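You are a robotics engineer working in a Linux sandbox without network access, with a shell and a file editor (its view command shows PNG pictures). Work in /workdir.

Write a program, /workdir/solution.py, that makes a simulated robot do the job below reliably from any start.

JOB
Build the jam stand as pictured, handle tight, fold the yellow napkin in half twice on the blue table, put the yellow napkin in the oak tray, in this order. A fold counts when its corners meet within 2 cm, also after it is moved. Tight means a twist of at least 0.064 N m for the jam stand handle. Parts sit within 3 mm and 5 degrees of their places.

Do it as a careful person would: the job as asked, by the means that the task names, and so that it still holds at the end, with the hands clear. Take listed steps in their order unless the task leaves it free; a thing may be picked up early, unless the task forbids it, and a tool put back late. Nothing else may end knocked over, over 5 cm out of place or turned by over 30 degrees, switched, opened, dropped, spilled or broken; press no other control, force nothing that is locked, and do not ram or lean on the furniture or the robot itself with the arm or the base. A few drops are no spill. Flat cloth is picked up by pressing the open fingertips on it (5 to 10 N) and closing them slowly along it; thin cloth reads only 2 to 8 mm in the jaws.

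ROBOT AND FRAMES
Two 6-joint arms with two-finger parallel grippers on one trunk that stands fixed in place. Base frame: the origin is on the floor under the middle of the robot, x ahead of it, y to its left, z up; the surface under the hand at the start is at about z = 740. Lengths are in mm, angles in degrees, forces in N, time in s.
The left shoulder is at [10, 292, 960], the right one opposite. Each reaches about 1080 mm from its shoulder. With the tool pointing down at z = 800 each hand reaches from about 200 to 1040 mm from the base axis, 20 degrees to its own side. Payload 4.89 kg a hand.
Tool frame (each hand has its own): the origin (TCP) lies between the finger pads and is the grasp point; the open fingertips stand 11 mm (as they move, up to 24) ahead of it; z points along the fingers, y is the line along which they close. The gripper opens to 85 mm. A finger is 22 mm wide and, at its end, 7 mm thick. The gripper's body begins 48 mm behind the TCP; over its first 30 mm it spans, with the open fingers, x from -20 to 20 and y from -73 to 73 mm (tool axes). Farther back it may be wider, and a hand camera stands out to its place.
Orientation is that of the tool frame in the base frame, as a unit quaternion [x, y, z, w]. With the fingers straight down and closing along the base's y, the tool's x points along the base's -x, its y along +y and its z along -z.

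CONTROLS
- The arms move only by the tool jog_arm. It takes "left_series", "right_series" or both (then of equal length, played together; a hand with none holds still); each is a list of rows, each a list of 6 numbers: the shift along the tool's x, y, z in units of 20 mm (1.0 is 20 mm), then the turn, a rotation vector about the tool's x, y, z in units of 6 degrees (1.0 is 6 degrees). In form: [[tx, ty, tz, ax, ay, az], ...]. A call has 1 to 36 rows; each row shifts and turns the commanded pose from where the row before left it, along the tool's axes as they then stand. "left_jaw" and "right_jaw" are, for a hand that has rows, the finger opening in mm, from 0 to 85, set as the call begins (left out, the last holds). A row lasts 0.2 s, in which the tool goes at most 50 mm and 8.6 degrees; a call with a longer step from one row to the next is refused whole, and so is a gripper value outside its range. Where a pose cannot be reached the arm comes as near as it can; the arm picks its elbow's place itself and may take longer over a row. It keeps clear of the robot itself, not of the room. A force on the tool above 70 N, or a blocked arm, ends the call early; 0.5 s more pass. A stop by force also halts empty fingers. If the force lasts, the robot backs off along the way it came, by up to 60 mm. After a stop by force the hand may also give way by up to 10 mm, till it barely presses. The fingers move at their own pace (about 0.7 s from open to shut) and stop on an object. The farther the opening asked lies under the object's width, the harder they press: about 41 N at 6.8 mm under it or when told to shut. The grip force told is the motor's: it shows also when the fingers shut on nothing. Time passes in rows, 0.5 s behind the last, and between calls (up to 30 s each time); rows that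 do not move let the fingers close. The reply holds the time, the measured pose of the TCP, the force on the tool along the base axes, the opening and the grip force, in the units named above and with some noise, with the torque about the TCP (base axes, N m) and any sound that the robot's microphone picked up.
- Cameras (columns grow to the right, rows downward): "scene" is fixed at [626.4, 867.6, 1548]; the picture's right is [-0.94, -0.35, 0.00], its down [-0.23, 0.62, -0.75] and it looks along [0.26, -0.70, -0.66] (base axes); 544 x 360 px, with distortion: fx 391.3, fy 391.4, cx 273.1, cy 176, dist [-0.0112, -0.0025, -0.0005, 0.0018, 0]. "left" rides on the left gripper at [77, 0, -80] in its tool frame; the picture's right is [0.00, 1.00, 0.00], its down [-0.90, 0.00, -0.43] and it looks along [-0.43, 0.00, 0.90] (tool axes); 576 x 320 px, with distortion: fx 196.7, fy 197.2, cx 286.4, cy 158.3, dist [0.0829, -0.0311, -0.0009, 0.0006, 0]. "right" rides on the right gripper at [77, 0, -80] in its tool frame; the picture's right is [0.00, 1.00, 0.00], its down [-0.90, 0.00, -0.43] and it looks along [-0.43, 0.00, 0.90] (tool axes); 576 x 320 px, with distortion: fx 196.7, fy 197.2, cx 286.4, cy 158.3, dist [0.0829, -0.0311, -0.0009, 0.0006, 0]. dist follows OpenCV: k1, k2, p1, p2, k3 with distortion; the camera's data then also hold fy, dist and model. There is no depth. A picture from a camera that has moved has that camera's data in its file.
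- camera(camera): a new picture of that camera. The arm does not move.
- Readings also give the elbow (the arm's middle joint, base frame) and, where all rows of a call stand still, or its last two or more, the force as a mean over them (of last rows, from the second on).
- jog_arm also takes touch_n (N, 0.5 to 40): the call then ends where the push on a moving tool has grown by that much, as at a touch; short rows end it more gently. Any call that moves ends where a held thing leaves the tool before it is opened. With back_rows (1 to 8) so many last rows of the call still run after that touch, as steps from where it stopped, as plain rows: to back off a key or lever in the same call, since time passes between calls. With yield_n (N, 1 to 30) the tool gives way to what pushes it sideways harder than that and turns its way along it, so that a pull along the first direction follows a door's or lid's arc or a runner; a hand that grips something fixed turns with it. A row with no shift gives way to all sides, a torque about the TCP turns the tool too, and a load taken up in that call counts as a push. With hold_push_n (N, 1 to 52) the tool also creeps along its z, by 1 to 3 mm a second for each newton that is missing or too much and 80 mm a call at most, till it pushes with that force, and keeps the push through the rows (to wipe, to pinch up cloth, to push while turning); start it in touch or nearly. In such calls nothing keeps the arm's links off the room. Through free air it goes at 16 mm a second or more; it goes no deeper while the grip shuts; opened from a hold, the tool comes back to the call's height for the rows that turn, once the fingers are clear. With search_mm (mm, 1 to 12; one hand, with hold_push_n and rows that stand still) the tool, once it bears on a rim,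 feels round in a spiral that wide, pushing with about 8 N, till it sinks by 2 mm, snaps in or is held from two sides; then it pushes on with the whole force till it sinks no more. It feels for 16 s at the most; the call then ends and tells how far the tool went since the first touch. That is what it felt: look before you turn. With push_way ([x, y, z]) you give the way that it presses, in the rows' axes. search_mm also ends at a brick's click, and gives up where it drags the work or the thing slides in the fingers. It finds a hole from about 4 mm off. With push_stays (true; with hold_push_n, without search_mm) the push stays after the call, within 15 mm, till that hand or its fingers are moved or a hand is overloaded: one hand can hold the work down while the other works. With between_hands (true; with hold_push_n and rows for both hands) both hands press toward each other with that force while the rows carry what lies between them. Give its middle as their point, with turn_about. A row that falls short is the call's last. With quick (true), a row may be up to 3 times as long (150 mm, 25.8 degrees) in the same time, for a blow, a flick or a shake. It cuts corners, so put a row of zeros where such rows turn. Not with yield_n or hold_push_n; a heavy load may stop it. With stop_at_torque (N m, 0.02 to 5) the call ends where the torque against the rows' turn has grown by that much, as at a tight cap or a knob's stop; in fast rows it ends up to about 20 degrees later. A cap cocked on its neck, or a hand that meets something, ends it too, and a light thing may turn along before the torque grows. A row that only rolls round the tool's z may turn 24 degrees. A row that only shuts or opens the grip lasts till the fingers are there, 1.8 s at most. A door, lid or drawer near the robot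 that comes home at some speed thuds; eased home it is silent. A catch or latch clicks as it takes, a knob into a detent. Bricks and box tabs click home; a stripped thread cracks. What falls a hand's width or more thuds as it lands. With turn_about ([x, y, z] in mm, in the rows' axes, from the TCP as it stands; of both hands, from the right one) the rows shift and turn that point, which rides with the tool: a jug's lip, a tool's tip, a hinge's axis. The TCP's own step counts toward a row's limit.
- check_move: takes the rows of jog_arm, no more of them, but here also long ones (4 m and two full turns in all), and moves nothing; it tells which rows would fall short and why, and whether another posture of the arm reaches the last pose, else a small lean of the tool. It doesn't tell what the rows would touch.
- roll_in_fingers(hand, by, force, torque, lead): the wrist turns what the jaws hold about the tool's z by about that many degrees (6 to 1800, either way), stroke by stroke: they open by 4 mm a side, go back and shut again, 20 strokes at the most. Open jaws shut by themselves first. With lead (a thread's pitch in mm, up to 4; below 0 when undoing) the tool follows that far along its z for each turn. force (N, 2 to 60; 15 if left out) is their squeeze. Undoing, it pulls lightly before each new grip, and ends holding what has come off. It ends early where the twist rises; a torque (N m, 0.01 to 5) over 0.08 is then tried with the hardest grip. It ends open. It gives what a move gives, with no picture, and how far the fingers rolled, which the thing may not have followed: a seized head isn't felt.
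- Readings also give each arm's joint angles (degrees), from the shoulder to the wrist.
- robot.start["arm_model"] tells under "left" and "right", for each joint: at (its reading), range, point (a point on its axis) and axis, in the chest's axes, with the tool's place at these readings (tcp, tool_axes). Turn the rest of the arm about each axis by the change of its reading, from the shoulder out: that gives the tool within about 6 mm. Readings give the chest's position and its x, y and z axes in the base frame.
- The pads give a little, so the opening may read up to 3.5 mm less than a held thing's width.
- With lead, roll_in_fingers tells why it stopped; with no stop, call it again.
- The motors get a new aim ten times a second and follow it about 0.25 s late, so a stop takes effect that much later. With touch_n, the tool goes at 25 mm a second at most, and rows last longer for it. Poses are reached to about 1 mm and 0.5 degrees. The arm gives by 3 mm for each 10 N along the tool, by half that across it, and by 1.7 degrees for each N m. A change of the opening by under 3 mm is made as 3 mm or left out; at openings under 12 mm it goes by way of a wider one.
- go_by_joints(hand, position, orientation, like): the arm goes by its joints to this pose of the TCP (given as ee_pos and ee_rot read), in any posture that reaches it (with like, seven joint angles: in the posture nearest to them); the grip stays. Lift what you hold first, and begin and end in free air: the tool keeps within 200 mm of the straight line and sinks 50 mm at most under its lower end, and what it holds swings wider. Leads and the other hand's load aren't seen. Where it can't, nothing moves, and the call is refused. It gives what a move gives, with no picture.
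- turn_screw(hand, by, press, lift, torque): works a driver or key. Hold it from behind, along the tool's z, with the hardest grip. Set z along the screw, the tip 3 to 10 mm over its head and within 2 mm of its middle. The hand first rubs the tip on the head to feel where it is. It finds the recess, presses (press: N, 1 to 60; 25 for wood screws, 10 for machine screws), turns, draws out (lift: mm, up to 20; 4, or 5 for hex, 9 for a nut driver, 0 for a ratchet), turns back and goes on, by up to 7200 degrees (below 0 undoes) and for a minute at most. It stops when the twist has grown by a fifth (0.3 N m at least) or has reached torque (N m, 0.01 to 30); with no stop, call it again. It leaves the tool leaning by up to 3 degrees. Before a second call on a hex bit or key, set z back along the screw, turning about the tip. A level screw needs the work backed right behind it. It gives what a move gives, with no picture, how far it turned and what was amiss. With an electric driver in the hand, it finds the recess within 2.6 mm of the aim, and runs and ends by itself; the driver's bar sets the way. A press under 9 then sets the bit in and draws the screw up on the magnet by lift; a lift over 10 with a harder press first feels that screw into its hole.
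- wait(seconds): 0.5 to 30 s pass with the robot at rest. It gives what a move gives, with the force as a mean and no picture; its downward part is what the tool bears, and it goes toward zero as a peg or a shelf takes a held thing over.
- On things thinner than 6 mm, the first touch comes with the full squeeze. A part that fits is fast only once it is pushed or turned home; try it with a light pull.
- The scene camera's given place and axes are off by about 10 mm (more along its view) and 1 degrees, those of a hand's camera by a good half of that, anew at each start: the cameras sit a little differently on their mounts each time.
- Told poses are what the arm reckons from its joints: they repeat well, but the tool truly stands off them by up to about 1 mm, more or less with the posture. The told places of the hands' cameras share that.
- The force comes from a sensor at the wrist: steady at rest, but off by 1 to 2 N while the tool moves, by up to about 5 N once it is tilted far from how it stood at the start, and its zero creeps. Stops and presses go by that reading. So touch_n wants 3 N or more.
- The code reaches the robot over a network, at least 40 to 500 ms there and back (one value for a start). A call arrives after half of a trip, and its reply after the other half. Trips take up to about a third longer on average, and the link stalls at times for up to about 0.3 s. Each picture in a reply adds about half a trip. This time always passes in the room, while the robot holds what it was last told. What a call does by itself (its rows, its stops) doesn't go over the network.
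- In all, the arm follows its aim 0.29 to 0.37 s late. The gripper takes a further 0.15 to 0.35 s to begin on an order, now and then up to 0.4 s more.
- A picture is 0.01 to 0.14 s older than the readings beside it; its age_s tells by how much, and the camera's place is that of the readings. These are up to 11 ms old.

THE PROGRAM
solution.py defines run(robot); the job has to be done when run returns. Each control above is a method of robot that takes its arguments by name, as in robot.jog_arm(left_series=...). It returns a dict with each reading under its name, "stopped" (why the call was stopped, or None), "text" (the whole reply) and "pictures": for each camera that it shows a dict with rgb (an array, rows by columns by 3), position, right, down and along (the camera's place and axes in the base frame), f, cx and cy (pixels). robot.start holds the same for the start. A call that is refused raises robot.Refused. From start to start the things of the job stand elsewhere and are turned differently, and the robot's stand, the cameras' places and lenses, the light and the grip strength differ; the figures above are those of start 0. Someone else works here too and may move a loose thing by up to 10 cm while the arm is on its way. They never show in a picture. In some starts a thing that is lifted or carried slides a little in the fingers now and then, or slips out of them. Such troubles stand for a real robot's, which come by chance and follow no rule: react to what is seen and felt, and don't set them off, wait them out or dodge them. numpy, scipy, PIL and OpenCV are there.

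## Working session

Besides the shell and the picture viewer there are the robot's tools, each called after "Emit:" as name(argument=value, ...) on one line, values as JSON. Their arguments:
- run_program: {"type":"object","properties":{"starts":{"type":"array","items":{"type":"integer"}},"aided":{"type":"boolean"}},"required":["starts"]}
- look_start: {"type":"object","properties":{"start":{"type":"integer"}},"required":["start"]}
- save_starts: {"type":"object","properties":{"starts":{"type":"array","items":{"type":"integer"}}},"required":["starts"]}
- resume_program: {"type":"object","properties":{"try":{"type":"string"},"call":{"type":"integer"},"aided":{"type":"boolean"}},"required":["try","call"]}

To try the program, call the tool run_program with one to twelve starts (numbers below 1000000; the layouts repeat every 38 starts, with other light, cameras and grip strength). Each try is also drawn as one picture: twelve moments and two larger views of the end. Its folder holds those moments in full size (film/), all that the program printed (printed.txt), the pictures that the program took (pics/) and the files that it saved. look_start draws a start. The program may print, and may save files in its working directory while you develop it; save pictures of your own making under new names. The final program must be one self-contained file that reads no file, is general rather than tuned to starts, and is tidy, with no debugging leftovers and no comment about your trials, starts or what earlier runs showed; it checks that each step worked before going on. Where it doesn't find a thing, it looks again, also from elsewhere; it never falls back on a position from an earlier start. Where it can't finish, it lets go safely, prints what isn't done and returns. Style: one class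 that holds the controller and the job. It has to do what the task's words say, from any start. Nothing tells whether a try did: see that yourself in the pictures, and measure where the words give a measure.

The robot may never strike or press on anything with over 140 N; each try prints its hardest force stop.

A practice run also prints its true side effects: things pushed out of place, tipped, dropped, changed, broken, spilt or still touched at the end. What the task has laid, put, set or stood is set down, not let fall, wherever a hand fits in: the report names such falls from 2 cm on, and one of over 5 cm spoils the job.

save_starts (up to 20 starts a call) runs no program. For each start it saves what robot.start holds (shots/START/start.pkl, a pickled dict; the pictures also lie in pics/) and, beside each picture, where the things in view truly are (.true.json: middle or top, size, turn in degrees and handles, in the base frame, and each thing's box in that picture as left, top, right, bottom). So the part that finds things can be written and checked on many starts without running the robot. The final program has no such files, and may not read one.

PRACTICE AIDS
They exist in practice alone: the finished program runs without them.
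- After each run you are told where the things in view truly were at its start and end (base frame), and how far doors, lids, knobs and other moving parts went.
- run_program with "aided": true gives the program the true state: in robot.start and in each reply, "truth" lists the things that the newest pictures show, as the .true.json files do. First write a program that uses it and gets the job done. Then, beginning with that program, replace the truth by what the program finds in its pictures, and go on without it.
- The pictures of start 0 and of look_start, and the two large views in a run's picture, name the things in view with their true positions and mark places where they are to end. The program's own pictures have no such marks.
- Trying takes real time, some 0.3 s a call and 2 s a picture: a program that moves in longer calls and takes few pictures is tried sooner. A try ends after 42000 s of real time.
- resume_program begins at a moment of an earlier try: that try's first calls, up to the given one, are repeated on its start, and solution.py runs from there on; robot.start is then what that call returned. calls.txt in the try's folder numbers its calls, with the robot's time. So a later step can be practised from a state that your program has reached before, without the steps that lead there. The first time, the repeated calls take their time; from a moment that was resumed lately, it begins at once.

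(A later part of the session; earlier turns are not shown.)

Emit:
run_program(starts=[3012,3013,3014,3015,3016,3017,3018,3019,3020,3021,3022,3023])

```text
start 3012: the program ran to its end; ended at 586 s after 223 calls; force stops 0; side effects: none; picture: runs/041_start3012/film.png
truly, at the start (base frame, mm): jam stand base middle [682.0, -292.0, 755.0], turned -88.0 degrees; marmalade pot middle [782.0, -214.0, 770.0], turned -79.0 degrees; jam pot lid middle [950.0, -184.0, 754.0], turned -116.0 degrees; raspberry jam pot middle [799.0, -340.0, 770.0], turned -79.0 degrees; jam pot lid middle [893.0, -285.0, 754.0], turned -55.0 degrees; jam spoon middle [725.0, -443.0, 804.0], turned -94.0 degrees; jam spoon middle [777.0, -446.0, 804.0], turned -94.0 degrees; jam stand handle middle [980.0, -304.0, 751.0], turned 172.0 degrees; yellow napkin middle [835.0, 25.0, 741.0], its own corners [[637.0, 177.0, 741.0], [679.0, -172.0, 741.0], [1034.0, -129.0, 741.0], [991.0, 221.0, 741.0]], 99% lying open; blue table top [960.0, 20.0, 740.0], turned -90.0 degrees; napkin tray top [856.0, 398.0, 745.0], turned -106.0 degrees; spoon block middle [751.0, -445.0, 751.0], turned -94.0 degrees
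truly, at the end (base frame, mm): jam stand base middle [681.0, -291.0, 755.0], turned -88.0 degrees; marmalade pot middle [679.0, -238.0, 783.0], turned -117.0 degrees; jam pot lid middle [684.0, -345.0, 821.0], turned -61.0 degrees; raspberry jam pot middle [683.0, -345.0, 783.0], turned -32.0 degrees; jam pot lid middle [680.0, -238.0, 821.0], turned -102.0 degrees; jam spoon middle [713.0, -290.0, 804.0], turned -88.0 degrees; jam spoon middle [649.0, -293.0, 804.0], turned -88.0 degrees; jam stand handle middle [681.0, -291.0, 820.0], turned -32.0 degrees; yellow napkin middle [858.0, 401.0, 747.0], its own corners [[966.0, 455.0, 746.0], [961.0, 459.0, 748.0], [961.0, 459.0, 749.0], [966.0, 457.0, 746.0]], 26% lying open; blue table top [960.0, 20.0, 740.0], turned -90.0 degrees; napkin tray top [856.0, 398.0, 745.0], turned -106.0 degrees; spoon block middle [751.0, -445.0, 751.0], turned -94.0 degrees; oak tray middle [856.0, 398.0, 757.0], turned -106.0 degrees
The jam stand is built, and the napkin lies folded in the tray.

start 3013: the program ran to its end; ended at 552 s after 210 calls; force stops 0; side effects: none; picture: runs/041_start3013/film.png
truly, at the start (base frame, mm): jam stand base middle [690.0, -272.0, 755.0], turned -93.0 degrees; marmalade pot middle [802.0, -249.0, 770.0], turned -91.0 degrees; jam pot lid middle [879.0, -261.0, 754.0], turned -98.0 degrees; raspberry jam pot middle [794.0, -324.0, 770.0], turned -94.0 degrees; jam pot lid middle [919.0, -349.0, 754.0], turned -99.0 degrees; jam spoon middle [717.0, -423.0, 804.0], turned -80.0 degrees; jam spoon middle [768.0, -414.0, 804.0], turned -80.0 degrees; jam stand handle middle [952.0, -220.0, 751.0], turned -175.0 degrees; yellow napkin middle [835.0, 25.0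, 741.0], its own corners [[637.0, 177.0, 741.0], [679.0, -172.0, 741.0], [1034.0, -129.0, 741.0], [991.0, 221.0, 741.0]], 99% lying open; blue table top [960.0, 20.0, 740.0], turned -90.0 degrees; napkin tray top [847.0, 379.0, 745.0], turned -83.0 degrees; spoon block middle [743.0, -419.0, 751.0], turned -80.0 degrees
truly, at the end (base frame, mm): jam stand base middle [690.0, -272.0, 755.0], turned -94.0 degrees; marmalade pot middle [694.0, -218.0, 783.0], turned -125.0 degrees; jam pot lid middle [694.0, -219.0, 821.0], turned -146.0 degrees; raspberry jam pot middle [687.0, -325.0, 783.0], turned -53.0 degrees; jam pot lid middle [687.0, -325.0, 821.0], turned -58.0 degrees; jam spoon middle [722.0, -275.0, 804.0], turned -94.0 degrees; jam spoon middle [658.0, -270.0, 804.0], turned -94.0 degrees; jam stand handle middle [690.0, -272.0, 820.0], turned -27.0 degrees; yellow napkin middle [840.0, 385.0, 747.0], its own corners [[923.0, 475.0, 747.0], [917.0, 475.0, 747.0], [917.0, 476.0, 748.0], [923.0, 475.0, 746.0]], 25% lying open; blue table top [960.0, 20.0, 740.0], turned -90.0 degrees; napkin tray top [847.0, 379.0, 745.0], turned -83.0 degrees; spoon block middle [743.0, -419.0, 751.0], turned -80.0 degrees; oak tray middle [847.0, 379.0, 757.0], turned -83.0 degrees
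The jam stand is built, and the napkin lies folded in the tray.

start 3014: the program ran to its end; ended at 610 s after 250 calls; force stops 0; side effects: none; picture: runs/041_start3014/film.png
truly, at the start (base frame, mm): jam stand base middle [687.0, -274.0, 755.0], turned -83.0 degrees; marmalade pot middle [873.0, -192.0, 770.0], turned -100.0 degrees; jam pot lid middle [903.0, -271.0, 754.0], turned -91.0 degrees; raspberry jam pot middle [807.0, -308.0, 770.0], turned -94.0 degrees; jam pot lid middle [969.0, -360.0, 754.0], turned -81.0 degrees; jam spoon middle [740.0, -436.0, 804.0], turned -104.0 degrees; jam spoon middle [790.0, -449.0, 804.0], turned -104.0 degrees; jam stand handle middle [1005.0, -213.0, 751.0], turned -174.0 degrees; yellow napkin middle [835.0, 25.0, 741.0], its own corners [[637.0, 177.0, 741.0], [679.0, -172.0, 741.0], [1034.0, -129.0, 741.0], [991.0, 221.0, 741.0]], 99% lying open; blue table top [960.0, 20.0, 740.0], turned -90.0 degrees; napkin tray top [804.0, 416.0, 745.0], turned -78.0 degrees; spoon block middle [765.0, -443.0, 751.0], turned -104.0 degrees
truly, at the end (base frame, mm): jam stand base middle [688.0, -274.0, 755.0], turned -83.0 degrees; marmalade pot middle [681.0, -221.0, 783.0], turned -138.0 degrees; jam pot lid middle [680.0, -222.0, 821.0], turned -129.0 degrees; raspberry jam pot middle [693.0, -327.0, 783.0], turned 80.0 degrees; jam pot lid middle [693.0, -327.0, 821.0], turned -13.0 degrees; jam spoon middle [719.0, -270.0, 804.0], turned -84.0 degrees; jam spoon middle [655.0, -278.0, 804.0], turned -83.0 degrees; jam stand handle middle [688.0, -274.0, 820.0], turned -20.0 degrees; yellow napkin middle [799.0, 417.0, 748.0], its own corners [[868.0, 516.0, 746.0], [867.0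, 516.0, 747.0], [868.0, 516.0, 748.0], [866.0, 517.0, 746.0]], 26% lying open; blue table top [960.0, 20.0, 740.0], turned -90.0 degrees; napkin tray top [804.0, 416.0, 745.0], turned -78.0 degrees; spoon block middle [765.0, -443.0, 751.0], turned -104.0 degrees; oak tray middle [804.0, 416.0, 757.0], turned -78.0 degrees
The jam stand is built, and the napkin lies folded in the tray.

start 3015: the program ran to its end; ended at 584 s after 201 calls; force stops 0; side effects: none; picture: runs/041_start3015/film.png
truly, at the start (base frame, mm): jam stand base middle [686.0, -325.0, 755.0], turned -95.0 degrees; marmalade pot middle [821.0, -199.0, 770.0], turned -99.0 degrees; jam pot lid middle [911.0, -228.0, 754.0], turned -121.0 degrees; raspberry jam pot middle [796.0, -297.0, 770.0], turned -98.0 degrees; jam pot lid middle [928.0, -340.0, 754.0], turned -80.0 degrees; jam spoon middle [806.0, -471.0, 804.0], turned -80.0 degrees; jam spoon middle [857.0, -462.0, 804.0], turned -80.0 degrees; jam stand handle middle [1024.0, -253.0, 751.0], turned 174.0 degrees; yellow napkin middle [835.0, 25.0, 741.0], its own corners [[637.0, 177.0, 741.0], [679.0, -172.0, 741.0], [1034.0, -129.0, 741.0], [991.0, 221.0, 741.0]], 99% lying open; blue table top [960.0, 20.0, 740.0], turned -90.0 degrees; napkin tray top [826.0, 414.0, 745.0], turned -84.0 degrees; spoon block middle [832.0, -467.0, 751.0], turned -80.0 degrees; oak tray middle [826.0, 414.0, 757.0], turned -84.0 degrees
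truly, at the end (base frame, mm): jam stand base middle [685.0, -326.0, 755.0], turned -95.0 degrees; marmalade pot middle [690.0, -272.0, 783.0], turned -149.0 degrees; jam pot lid middle [690.0, -273.0, 821.0], turned -171.0 degrees; raspberry jam pot middle [680.0, -379.0, 783.0], turned -56.0 degrees; jam pot lid middle [680.0, -378.0, 821.0], turned -40.0 degrees; jam spoon middle [717.0, -328.0, 804.0], turned -95.0 degrees; jam spoon middle [653.0, -323.0, 804.0], turned -95.0 degrees; jam stand handle middle [685.0, -326.0, 820.0], turned -35.0 degrees; yellow napkin middle [821.0, 416.0, 747.0], its own corners [[903.0, 507.0, 747.0], [896.0, 508.0, 748.0], [895.0, 508.0, 749.0], [902.0, 509.0, 746.0]], 26% lying open; blue table top [960.0, 20.0, 740.0], turned -90.0 degrees; napkin tray top [826.0, 414.0, 745.0], turned -84.0 degrees; oak tray middle [826.0, 414.0, 757.0], turned -84.0 degrees; spoon block middle [832.0, -467.0, 751.0], turned -80.0 degrees
The jam stand is built, and the napkin lies folded in the tray.

start 3016: the program ran to its end; ended at 603 s after 217 calls; force stops 0; side effects: none; picture: runs/041_start3016/film.png
truly, at the start (base frame, mm): jam stand base middle [679.0, -344.0, 755.0], turned -82.0 degrees; marmalade pot middle [793.0, -217.0, 770.0], turned -98.0 degrees; jam pot lid middle [948.0, -251.0, 754.0], turned -58.0 degrees; raspberry jam pot middle [788.0, -316.0, 770.0], turned -92.0 degrees; jam pot lid middle [950.0, -341.0, 754.0], turned -105.0 degrees; jam spoon middle [873.0, -445.0, 804.0], turned -107.0 degrees; jam spoon middle [922.0, -460.0, 804.0], turned -107.0 degrees; jam stand handle middle [1070.0, -228.0, 751.0], turned -163.0 degrees; yellow napkin middle [835.0, 25.0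, 741.0], its own corners [[637.0, 177.0, 741.0], [679.0, -172.0, 741.0], [1034.0, -129.0, 741.0], [991.0, 221.0, 741.0]], 99% lying open; blue table top [960.0, 20.0, 740.0], turned -90.0 degrees; napkin tray top [941.0, 431.0, 745.0], turned -82.0 degrees; spoon block middle [897.0, -453.0, 751.0], turned -107.0 degrees
truly, at the end (base frame, mm): jam stand base middle [678.0, -345.0, 755.0], turned -83.0 degrees; marmalade pot middle [672.0, -292.0, 783.0], turned -133.0 degrees; jam pot lid middle [671.0, -293.0, 821.0], turned -156.0 degrees; raspberry jam pot middle [684.0, -398.0, 783.0], turned -40.0 degrees; jam pot lid middle [684.0, -397.0, 821.0], turned -38.0 degrees; jam spoon middle [710.0, -341.0, 804.0], turned -83.0 degrees; jam spoon middle [646.0, -348.0, 804.0], turned -83.0 degrees; jam stand handle middle [678.0, -345.0, 820.0], turned -28.0 degrees; yellow napkin middle [942.0, 433.0, 748.0], its own corners [[1012.0, 531.0, 747.0], [1009.0, 530.0, 748.0], [1010.0, 530.0, 749.0], [1013.0, 532.0, 746.0]], 26% lying open; blue table top [960.0, 20.0, 740.0], turned -90.0 degrees; napkin tray top [941.0, 431.0, 745.0], turned -82.0 degrees; spoon block middle [897.0, -453.0, 751.0], turned -107.0 degrees
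The jam stand is built, and the napkin lies folded in the tray.

start 3017: the program ran to its end; ended at 567 s after 214 calls; force stops 0; side effects: none; picture: runs/041_start3017/film.png
truly, at the start (base frame, mm): jam stand base middle [682.0, -312.0, 755.0], turned -96.0 degrees; marmalade pot middle [802.0, -239.0, 770.0], turned -105.0 degrees; jam pot lid middle [896.0, -269.0, 754.0], turned -99.0 degrees; raspberry jam pot middle [788.0, -327.0, 770.0], turned -90.0 degrees; jam pot lid middle [889.0, -356.0, 754.0], turned -68.0 degrees; jam spoon middle [740.0, -459.0, 804.0], turned -78.0 degrees; jam spoon middle [791.0, -448.0, 804.0], turned -78.0 degrees; jam stand handle middle [1001.0, -247.0, 751.0], turned -144.0 degrees; yellow napkin middle [835.0, 25.0, 741.0], its own corners [[637.0, 177.0, 741.0], [679.0, -172.0, 741.0], [1034.0, -129.0, 741.0], [991.0, 221.0, 741.0]], 99% lying open; blue table top [960.0, 20.0, 740.0], turned -90.0 degrees; napkin tray top [900.0, 374.0, 745.0], turned -95.0 degrees; spoon block middle [766.0, -453.0, 751.0], turned -78.0 degrees
truly, at the end (base frame, mm): jam stand base middle [682.0, -311.0, 755.0], turned -96.0 degrees; marmalade pot middle [687.0, -258.0, 783.0], turned -156.0 degrees; jam pot lid middle [676.0, -363.0, 821.0], turned -59.0 degrees; raspberry jam pot middle [676.0, -364.0, 783.0], turned -50.0 degrees; jam pot lid middle [687.0, -258.0, 821.0], turned -118.0 degrees; jam spoon middle [714.0, -314.0, 804.0], turned -95.0 degrees; jam spoon middle [650.0, -308.0, 804.0], turned -96.0 degrees; jam stand handle middle [682.0, -311.0, 820.0], turned -44.0 degrees; yellow napkin middle [896.0, 372.0, 748.0], its own corners [[987.0, 450.0, 747.0], [987.0, 448.0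, 748.0], [986.0, 449.0, 749.0], [988.0, 451.0, 746.0]], 26% lying open; blue table top [960.0, 20.0, 740.0], turned -90.0 degrees; napkin tray top [900.0, 374.0, 745.0], turned -95.0 degrees; spoon block middle [766.0, -453.0, 751.0], turned -78.0 degrees; oak tray middle [900.0, 374.0, 757.0], turned -95.0 degrees
The jam stand is built, and the napkin lies folded in the tray.

start 3018: the program ran to its end; ended at 500 s after 214 calls; force stops 0; side effects: none; picture: runs/041_start3018/film.png
truly, at the start (base frame, mm): jam stand base middle [683.0, -274.0, 755.0], turned -93.0 degrees; marmalade pot middle [786.0, -234.0, 770.0], turned -109.0 degrees; jam pot lid middle [916.0, -218.0, 754.0], turned -70.0 degrees; raspberry jam pot middle [796.0, -322.0, 770.0], turned -83.0 degrees; jam pot lid middle [918.0, -398.0, 754.0], turned -77.0 degrees; jam spoon middle [718.0, -450.0, 804.0], turned -75.0 degrees; jam spoon middle [769.0, -437.0, 804.0], turned -75.0 degrees; jam stand handle middle [1022.0, -272.0, 751.0], turned -165.0 degrees; yellow napkin middle [835.0, 25.0, 741.0], its own corners [[637.0, 177.0, 741.0], [679.0, -172.0, 741.0], [1034.0, -129.0, 741.0], [991.0, 221.0, 741.0]], 99% lying open; blue table top [960.0, 20.0, 740.0], turned -90.0 degrees; napkin tray top [818.0, 412.0, 745.0], turned -97.0 degrees; spoon block middle [743.0, -443.0, 751.0], turned -75.0 degrees
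truly, at the end (base frame, mm): jam stand base middle [683.0, -274.0, 755.0], turned -93.0 degrees; marmalade pot middle [686.0, -221.0, 783.0], turned -157.0 degrees; jam pot lid middle [686.0, -221.0, 821.0], turned -118.0 degrees; raspberry jam pot middle [680.0, -328.0, 783.0], turned -41.0 degrees; jam pot lid middle [681.0, -328.0, 821.0], turned -35.0 degrees; jam spoon middle [715.0, -275.0, 804.0], turned -93.0 degrees; jam spoon middle [651.0, -272.0, 804.0], turned -93.0 degrees; jam stand handle middle [683.0, -274.0, 820.0], turned -45.0 degrees; yellow napkin middle [818.0, 416.0, 747.0], its own corners [[915.0, 489.0, 747.0], [912.0, 488.0, 748.0], [913.0, 488.0, 749.0], [916.0, 489.0, 746.0]], 26% lying open; blue table top [960.0, 20.0, 740.0], turned -90.0 degrees; napkin tray top [818.0, 412.0, 745.0], turned -97.0 degrees; spoon block middle [743.0, -443.0, 751.0], turned -75.0 degrees; oak tray middle [818.0, 412.0, 757.0], turned -97.0 degrees
The jam stand is built, and the napkin lies folded in the tray.

start 3019: the program ran to its end; ended at 596 s after 230 calls; force stops 0; side effects: none; picture: runs/041_start3019/film.png
truly, at the start (base frame, mm): jam stand base middle [681.0, -295.0, 755.0], turned -83.0 degrees; marmalade pot middle [801.0, -239.0, 770.0], turned -105.0 degrees; jam pot lid middle [886.0, -245.0, 754.0], turned -109.0 degrees; raspberry jam pot middle [789.0, -332.0, 770.0], turned -89.0 degrees; jam pot lid middle [891.0, -327.0, 754.0], turned -93.0 degrees; jam spoon middle [742.0, -435.0, 804.0], turned -99.0 degrees; jam spoon middle [794.0, -443.0, 804.0], turned -99.0 degrees; jam stand handle middle [1007.0, -294.0, 751.0], turned 160.0 degrees; yellow napkin middle [835.0, 25.0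, 741.0], its own corners [[637.0, 177.0, 741.0], [679.0, -172.0, 741.0], [1034.0, -129.0, 741.0], [991.0, 221.0, 741.0]], 99% lying open; blue table top [960.0, 20.0, 740.0], turned -90.0 degrees; napkin tray top [917.0, 377.0, 745.0], turned -81.0 degrees; spoon block middle [768.0, -439.0, 751.0], turned -99.0 degrees
truly, at the end (base frame, mm): jam stand base middle [681.0, -296.0, 755.0], turned -83.0 degrees; marmalade pot middle [674.0, -243.0, 783.0], turned -142.0 degrees; jam pot lid middle [674.0, -244.0, 821.0], turned -146.0 degrees; raspberry jam pot middle [688.0, -350.0, 783.0], turned -50.0 degrees; jam pot lid middle [688.0, -349.0, 821.0], turned -39.0 degrees; jam spoon middle [712.0, -292.0, 804.0], turned -82.0 degrees; jam spoon middle [649.0, -300.0, 804.0], turned -82.0 degrees; jam stand handle middle [681.0, -296.0, 820.0], turned -160.0 degrees; yellow napkin middle [915.0, 379.0, 748.0], its own corners [[988.0, 476.0, 747.0], [984.0, 474.0, 748.0], [985.0, 475.0, 749.0], [989.0, 477.0, 746.0]], 26% lying open; blue table top [960.0, 20.0, 740.0], turned -90.0 degrees; napkin tray top [917.0, 377.0, 745.0], turned -81.0 degrees; spoon block middle [768.0, -439.0, 751.0], turned -99.0 degrees; oak tray middle [917.0, 377.0, 757.0], turned -81.0 degrees
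The jam stand is built, and the napkin lies folded in the tray.

start 3020: the program ran to its end; ended at 545 s after 208 calls; force stops 0; side effects: none; picture: runs/041_start3020/film.png
truly, at the start (base frame, mm): jam stand base middle [676.0, -293.0, 755.0], turned -97.0 degrees; marmalade pot middle [790.0, -244.0, 770.0], turned -105.0 degrees; jam pot lid middle [883.0, -211.0, 754.0], turned -63.0 degrees; raspberry jam pot middle [783.0, -337.0, 770.0], turned -78.0 degrees; jam pot lid middle [874.0, -348.0, 754.0], turned -112.0 degrees; jam spoon middle [866.0, -447.0, 804.0], turned -115.0 degrees; jam spoon middle [914.0, -469.0, 804.0], turned -115.0 degrees; jam stand handle middle [1001.0, -264.0, 751.0], turned -170.0 degrees; yellow napkin middle [835.0, 25.0, 741.0], its own corners [[637.0, 177.0, 741.0], [679.0, -172.0, 741.0], [1034.0, -129.0, 741.0], [991.0, 221.0, 741.0]], 99% lying open; blue table top [960.0, 20.0, 740.0], turned -90.0 degrees; napkin tray top [861.0, 430.0, 745.0], turned -93.0 degrees; spoon block middle [890.0, -458.0, 751.0], turned -115.0 degrees
truly, at the end (base frame, mm): jam stand base middle [676.0, -292.0, 755.0], turned -97.0 degrees; marmalade pot middle [683.0, -239.0, 783.0], turned -157.0 degrees; jam pot lid middle [670.0, -345.0, 821.0], turned -23.0 degrees; raspberry jam pot middle [669.0, -345.0, 783.0], turned -40.0 degrees; jam pot lid middle [684.0, -240.0, 821.0], turned -172.0 degrees; jam spoon middle [708.0, -297.0, 804.0], turned -97.0 degrees; jam spoon middle [644.0, -288.0, 804.0], turned -97.0 degrees; jam stand handle middle [676.0, -292.0, 820.0], turned -37.0 degrees; yellow napkin middle [857.0, 435.0, 747.0], its own corners [[953.0, 512.0, 746.0], [944.0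, 514.0, 748.0], [945.0, 514.0, 749.0], [953.0, 513.0, 746.0]], 26% lying open; blue table top [960.0, 20.0, 740.0], turned -90.0 degrees; napkin tray top [861.0, 430.0, 745.0], turned -93.0 degrees; oak tray middle [861.0, 430.0, 757.0], turned -93.0 degrees; spoon block middle [890.0, -458.0, 751.0], turned -115.0 degrees
The jam stand is built, and the napkin lies folded in the tray.

start 3021: the program ran to its end; ended at 545 s after 204 calls; force stops 0; side effects: none; picture: runs/041_start3021/film.png
truly, at the start (base frame, mm): jam stand base middle [685.0, -310.0, 755.0], turned -93.0 degrees; marmalade pot middle [808.0, -201.0, 770.0], turned -82.0 degrees; jam pot lid middle [899.0, -193.0, 754.0], turned -97.0 degrees; raspberry jam pot middle [792.0, -282.0, 770.0], turned -101.0 degrees; jam pot lid middle [896.0, -359.0, 754.0], turned -92.0 degrees; jam spoon middle [768.0, -445.0, 804.0], turned -90.0 degrees; jam spoon middle [820.0, -445.0, 804.0], turned -90.0 degrees; jam stand handle middle [1000.0, -255.0, 751.0], turned -169.0 degrees; yellow napkin middle [835.0, 25.0, 741.0], its own corners [[637.0, 177.0, 741.0], [679.0, -172.0, 741.0], [1034.0, -129.0, 741.0], [991.0, 221.0, 741.0]], 99% lying open; blue table top [960.0, 20.0, 740.0], turned -90.0 degrees; napkin tray top [800.0, 400.0, 745.0], turned -114.0 degrees; oak tray middle [800.0, 400.0, 757.0], turned -114.0 degrees; spoon block middle [794.0, -445.0, 751.0], turned -90.0 degrees
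truly, at the end (base frame, mm): jam stand base middle [686.0, -310.0, 755.0], turned -93.0 degrees; marmalade pot middle [689.0, -257.0, 783.0], turned -115.0 degrees; jam pot lid middle [683.0, -364.0, 821.0], turned -54.0 degrees; raspberry jam pot middle [683.0, -364.0, 783.0], turned -60.0 degrees; jam pot lid middle [689.0, -257.0, 821.0], turned -140.0 degrees; jam spoon middle [717.0, -312.0, 804.0], turned -94.0 degrees; jam spoon middle [654.0, -309.0, 804.0], turned -94.0 degrees; jam stand handle middle [686.0, -310.0, 820.0], turned -38.0 degrees; yellow napkin middle [801.0, 399.0, 747.0], its own corners [[916.0, 439.0, 746.0], [912.0, 441.0, 748.0], [913.0, 442.0, 749.0], [915.0, 440.0, 746.0]], 26% lying open; blue table top [960.0, 20.0, 740.0], turned -90.0 degrees; napkin tray top [800.0, 400.0, 745.0], turned -114.0 degrees; oak tray middle [800.0, 400.0, 757.0], turned -114.0 degrees; spoon block middle [794.0, -445.0, 751.0], turned -90.0 degrees
The jam stand is built, and the napkin lies folded in the tray.

start 3022: the program ran to its end; ended at 599 s after 235 calls; force stops 0; side effects: none; picture: runs/041_start3022/film.png
truly, at the start (base frame, mm): jam stand base middle [674.0, -304.0, 755.0], turned -84.0 degrees; marmalade pot middle [790.0, -214.0, 770.0], turned -81.0 degrees; jam pot lid middle [877.0, -287.0, 754.0], turned -96.0 degrees; raspberry jam pot middle [781.0, -313.0, 770.0], turned -88.0 degrees; jam pot lid middle [868.0, -368.0, 754.0], turned -96.0 degrees; jam spoon middle [824.0, -443.0, 804.0], turned -107.0 degrees; jam spoon middle [874.0, -459.0, 804.0], turned -107.0 degrees; jam stand handle middle [999.0, -288.0, 751.0], turned 161.0 degrees; yellow napkin middle [835.0, 25.0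, 741.0], its own corners [[637.0, 177.0, 741.0], [679.0, -172.0, 741.0], [1034.0, -129.0, 741.0], [991.0, 221.0, 741.0]], 99% lying open; blue table top [960.0, 20.0, 740.0], turned -90.0 degrees; napkin tray top [874.0, 410.0, 745.0], turned -108.0 degrees; spoon block middle [849.0, -451.0, 751.0], turned -107.0 degrees
truly, at the end (base frame, mm): jam stand base middle [674.0, -303.0, 755.0], turned -84.0 degrees; marmalade pot middle [669.0, -250.0, 783.0], turned -120.0 degrees; jam pot lid middle [669.0, -251.0, 821.0], turned -134.0 degrees; raspberry jam pot middle [679.0, -356.0, 783.0], turned -38.0 degrees; jam pot lid middle [679.0, -356.0, 821.0], turned -90.0 degrees; jam spoon middle [706.0, -300.0, 804.0], turned -85.0 degrees; jam spoon middle [642.0, -306.0, 804.0], turned -85.0 degrees; jam stand handle middle [674.0, -303.0, 820.0], turned -29.0 degrees; yellow napkin middle [871.0, 411.0, 747.0], its own corners [[983.0, 461.0, 747.0], [976.0, 464.0, 748.0], [975.0, 465.0, 748.0], [984.0, 463.0, 746.0]], 26% lying open; blue table top [960.0, 20.0, 740.0], turned -90.0 degrees; napkin tray top [874.0, 410.0, 745.0], turned -108.0 degrees; spoon block middle [849.0, -451.0, 751.0], turned -107.0 degrees; oak tray middle [874.0, 410.0, 757.0], turned -108.0 degrees
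The jam stand is built, and the napkin lies folded in the tray.

start 3023: the program ran to its end; ended at 511 s after 202 calls; force stops 0; side effects: none; picture: runs/041_start3023/film.png
truly, at the start (base frame, mm): jam stand base middle [687.0, -285.0, 755.0], turned -90.0 degrees; marmalade pot middle [795.0, -232.0, 770.0], turned -98.0 degrees; jam pot lid middle [877.0, -202.0, 754.0], turned -101.0 degrees; raspberry jam pot middle [801.0, -328.0, 770.0], turned -104.0 degrees; jam pot lid middle [891.0, -363.0, 754.0], turned -89.0 degrees; jam spoon middle [859.0, -445.0, 804.0], turned -94.0 degrees; jam spoon middle [911.0, -449.0, 804.0], turned -94.0 degrees; jam stand handle middle [999.0, -300.0, 751.0], turned -152.0 degrees; yellow napkin middle [835.0, 25.0, 741.0], its own corners [[637.0, 177.0, 741.0], [679.0, -172.0, 741.0], [1034.0, -129.0, 741.0], [991.0, 221.0, 741.0]], 99% lying open; blue table top [960.0, 20.0, 740.0], turned -90.0 degrees; napkin tray top [861.0, 433.0, 745.0], turned -93.0 degrees; spoon block middle [885.0, -447.0, 751.0], turned -94.0 degrees
truly, at the end (base frame, mm): jam stand base middle [687.0, -285.0, 755.0], turned -90.0 degrees; marmalade pot middle [687.0, -231.0, 783.0], turned -143.0 degrees; jam pot lid middle [686.0, -231.0, 821.0], turned -145.0 degrees; raspberry jam pot middle [687.0, -338.0, 783.0], turned -59.0 degrees; jam pot lid middle [686.0, -337.0, 821.0], turned -29.0 degrees; jam spoon middle [718.0, -285.0, 804.0], turned -90.0 degrees; jam spoon middle [655.0, -285.0, 804.0], turned -90.0 degrees; jam stand handle middle [687.0, -285.0, 820.0], turned -40.0 degrees; yellow napkin middle [854.0, 448.0, 748.0], its own corners [[952.0, 518.0, 747.0], [953.0, 511.0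, 747.0], [952.0, 512.0, 748.0], [954.0, 519.0, 746.0]], 26% lying open; blue table top [960.0, 20.0, 740.0], turned -90.0 degrees; napkin tray top [861.0, 433.0, 745.0], turned -93.0 degrees; oak tray middle [861.0, 433.0, 757.0], turned -93.0 degrees; spoon block middle [885.0, -447.0, 751.0], turned -94.0 degrees
The jam stand is built, and the napkin lies folded in the tray.
```

```bash
cd /workdir; cmp solution.py runs/041_start3012/solution.py && echo same; head -5 runs/041_start3014/calls.txt | cut -c1-250; for d in runs/041_*; do echo "$d: $(wc -l < $d/calls.txt) calls, go_by_joints $(grep -c go_by_joints $d/calls.txt), roll $(grep -c roll_in $d/calls.txt), $(grep -i -E 'left the tool|thud|refus' $d/calls.txt | cut -c1-120 | tr '\n' '|')"; done; grep -h roll_in runs/041_*/calls.txt | cut -c1-220
```

```text
same
1 3.2 s jog_arm
2 3.3 s camera
3 5.2 s jog_arm
4 5.3 s camera
5 8.2 s jog_arm
runs/041_start3012: 223 calls, go_by_joints 1, roll 1, 
runs/041_start3013: 210 calls, go_by_joints 0, roll 1, 
runs/041_start3014: 250 calls, go_by_joints 2, roll 1, 
runs/041_start3015: 201 calls, go_by_joints 1, roll 1, 
runs/041_start3016: 217 calls, go_by_joints 0, roll 1, 
runs/041_start3017: 214 calls, go_by_joints 0, roll 1, 
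runs/041_start3018: 214 calls, go_by_joints 0, roll 1, 
runs/041_start3019: 230 calls, go_by_joints 2, roll 1, 
runs/041_start3020: 208 calls, go_by_joints 0, roll 1, 
runs/041_start3021: 204 calls, go_by_joints 0, roll 1, 
runs/041_start3022: 235 calls, go_by_joints 2, roll 1, 
runs/041_start3023: 202 calls, go_by_joints 0, roll 1, 
47 183.3 s roll_in_fingers
43 175.4 s roll_in_fingers
85 265.7 s roll_in_fingers
39 179.6 s roll_in_fingers
54 224.8 s roll_in_fingers
47 184.7 s roll_in_fingers
39 160.5 s roll_in_fingers
50 206.0 s roll_in_fingers
39 171.7 s roll_in_fingers
39 171.5 s roll_in_fingers
43 173.9 s roll_in_fingers
39 164.8 s roll_in_fingers
```

View /workdir/runs/041_start3014/film.png

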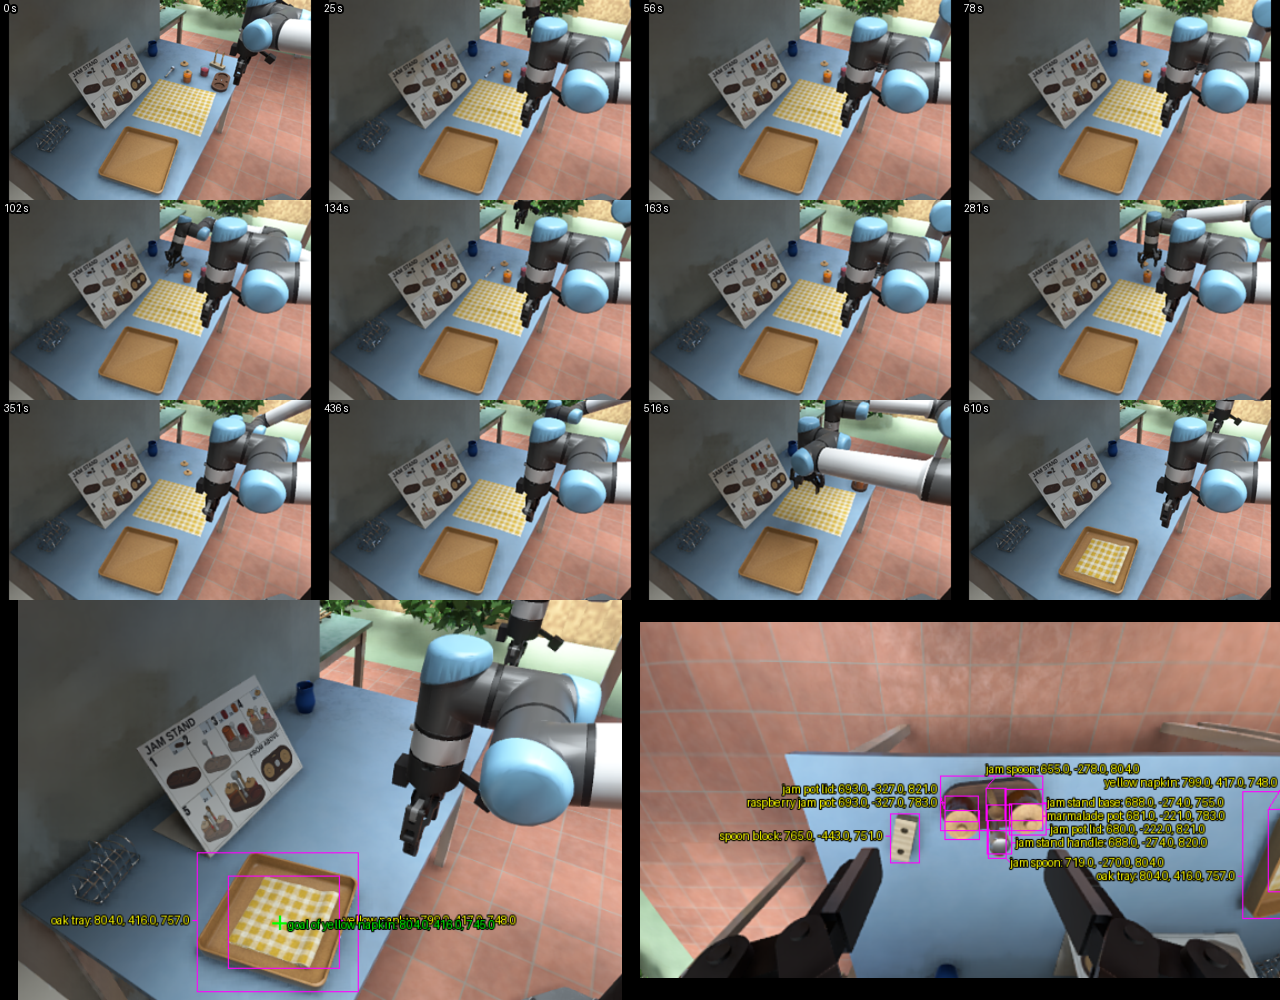

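```bash
cd /workdir; for s in 3012 3014 3015 3019 3022; do echo "== $s"; grep -B11 go_by_joints runs/041_start$s/calls.txt | awk '{printf "%s:%s:%s ", $1,$2,substr($4,1,3)} END{print ""}'; done; ls runs/041_start3014/pics | head -20; ls runs/041_start3014/pics | wc -l; cat runs/041_start3014/printed.txt
```

```text
== 3012
99:298.5:cam 100:304.2:jog 101:304.6:cam 102:310.6:jog 103:310.9:cam 104:314.8:jog 105:316.9:jog 106:318.6:jog 107:321.5:jog 108:323.4:jog 109:325.9:jog 110:328.3:go_ 
== 3014
46:89.5:jog 47:91.0:jog 48:92.3:jog 49:94.6:jog 50:101.5:jog 51:102.8:jog 52:105.8:jog 53:107.5:jog 54:109.4:jog 55:111.2:jog 56:113.8:jog 57:116.5:go_ --:: 99:298.5:jog 100:300.2:jog 101:300.2:cam 102:304.6:jog 103:304.7:cam 104:308.4:jog 105:308.5:cam 106:312.0:jog 107:313.7:jog 108:315.4:jog 109:318.1:jog 110:319.8:go_ 
== 3015
51:212.4:jog 52:215.9:jog 53:218.0:jog 54:220.1:jog 55:220.4:cam 56:225.5:jog 57:225.8:cam 58:230.0:jog 59:230.4:cam 60:232.7:jog 61:235.1:jog 62:238.2:go_ 
== 3019
13:20.6:jog 14:26.5:jog 15:26.6:cam 16:41.9:jog 17:42.0:cam 18:44.2:jog 19:47.8:jog 20:49.7:jog 21:51.4:jog 22:53.2:jog 23:55.9:jog 24:59.2:go_ --:: 68:244.9:jog 69:247.4:jog 70:249.3:jog 71:251.2:jog 72:251.3:cam 73:255.7:jog 74:255.8:cam 75:259.7:jog 76:259.8:cam 77:261.8:jog 78:264.0:jog 79:266.0:go_ 
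== 3022
81:253.9:jog 82:255.7:jog 83:255.9:cam 84:261.5:jog 85:261.7:cam 86:265.7:jog 87:265.9:cam 88:269.7:jog 89:271.9:jog 90:273.5:jog 91:276.3:jog 92:278.4:go_ --:: 125:354.6:jog 126:354.8:cam 127:358.6:jog 128:360.6:jog 129:362.2:jog 130:366.9:jog 131:367.1:cam 132:368.9:jog 133:372.2:jog 134:374.0:jog 135:376.4:jog 136:377.9:go_ 
000_left.json
000_left.png
000_right.json
000_right.png
000_scene.json
000_scene.png
002_right.json
002_right.png
005_right.json
005_right.png
007_right.json
007_right.png
009_right.json
009_right.png
012_right.json
012_right.png
014_right.json
014_right.png
019_right.json
019_right.png
124
The jam stand is built, and the napkin lies folded in the tray.
```

```bash
cd /workdir; cat > dev/v46.py <<'E'
import sys,glob,numpy as np
from PIL import Image, ImageDraw
rows=[]
for d in sorted(glob.glob('/workdir/runs/%s_*'%sys.argv[1])):
    calls=[l.split() for l in open(d+'/calls.txt')]
    cams=[int(c[0]) for c in calls if c[3]=='camera']
    pics=[f for f in sorted(glob.glob(d+'/pics/*.png')) if '/000_' not in f]
    assert len(pics)==len(cams),(len(pics),len(cams))
    for c in calls:
        if c[3]=='go_by_joints':
            k=int(np.searchsorted(cams,int(c[0]))); row=[]
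            for i in (k-2,k-1,k,k+1):
                im=Image.open(pics[max(i,0)]).convert('RGB').resize((480,267)); ImageDraw.Draw(im).text((3,255),'%s call %d (recovery at %s)'%(d[-4:],cams[max(i,0)],c[0]),fill=(255,255,0)); row.append(np.array(im))
            rows.append(np.hstack(row))
for n in range(0,len(rows),4): Image.fromarray(np.vstack(rows[n:n+4])).save('/tmp/r%d.png'%(n//4))
print(len(rows))
E
python dev/v46.py 041
```

```text
8
```

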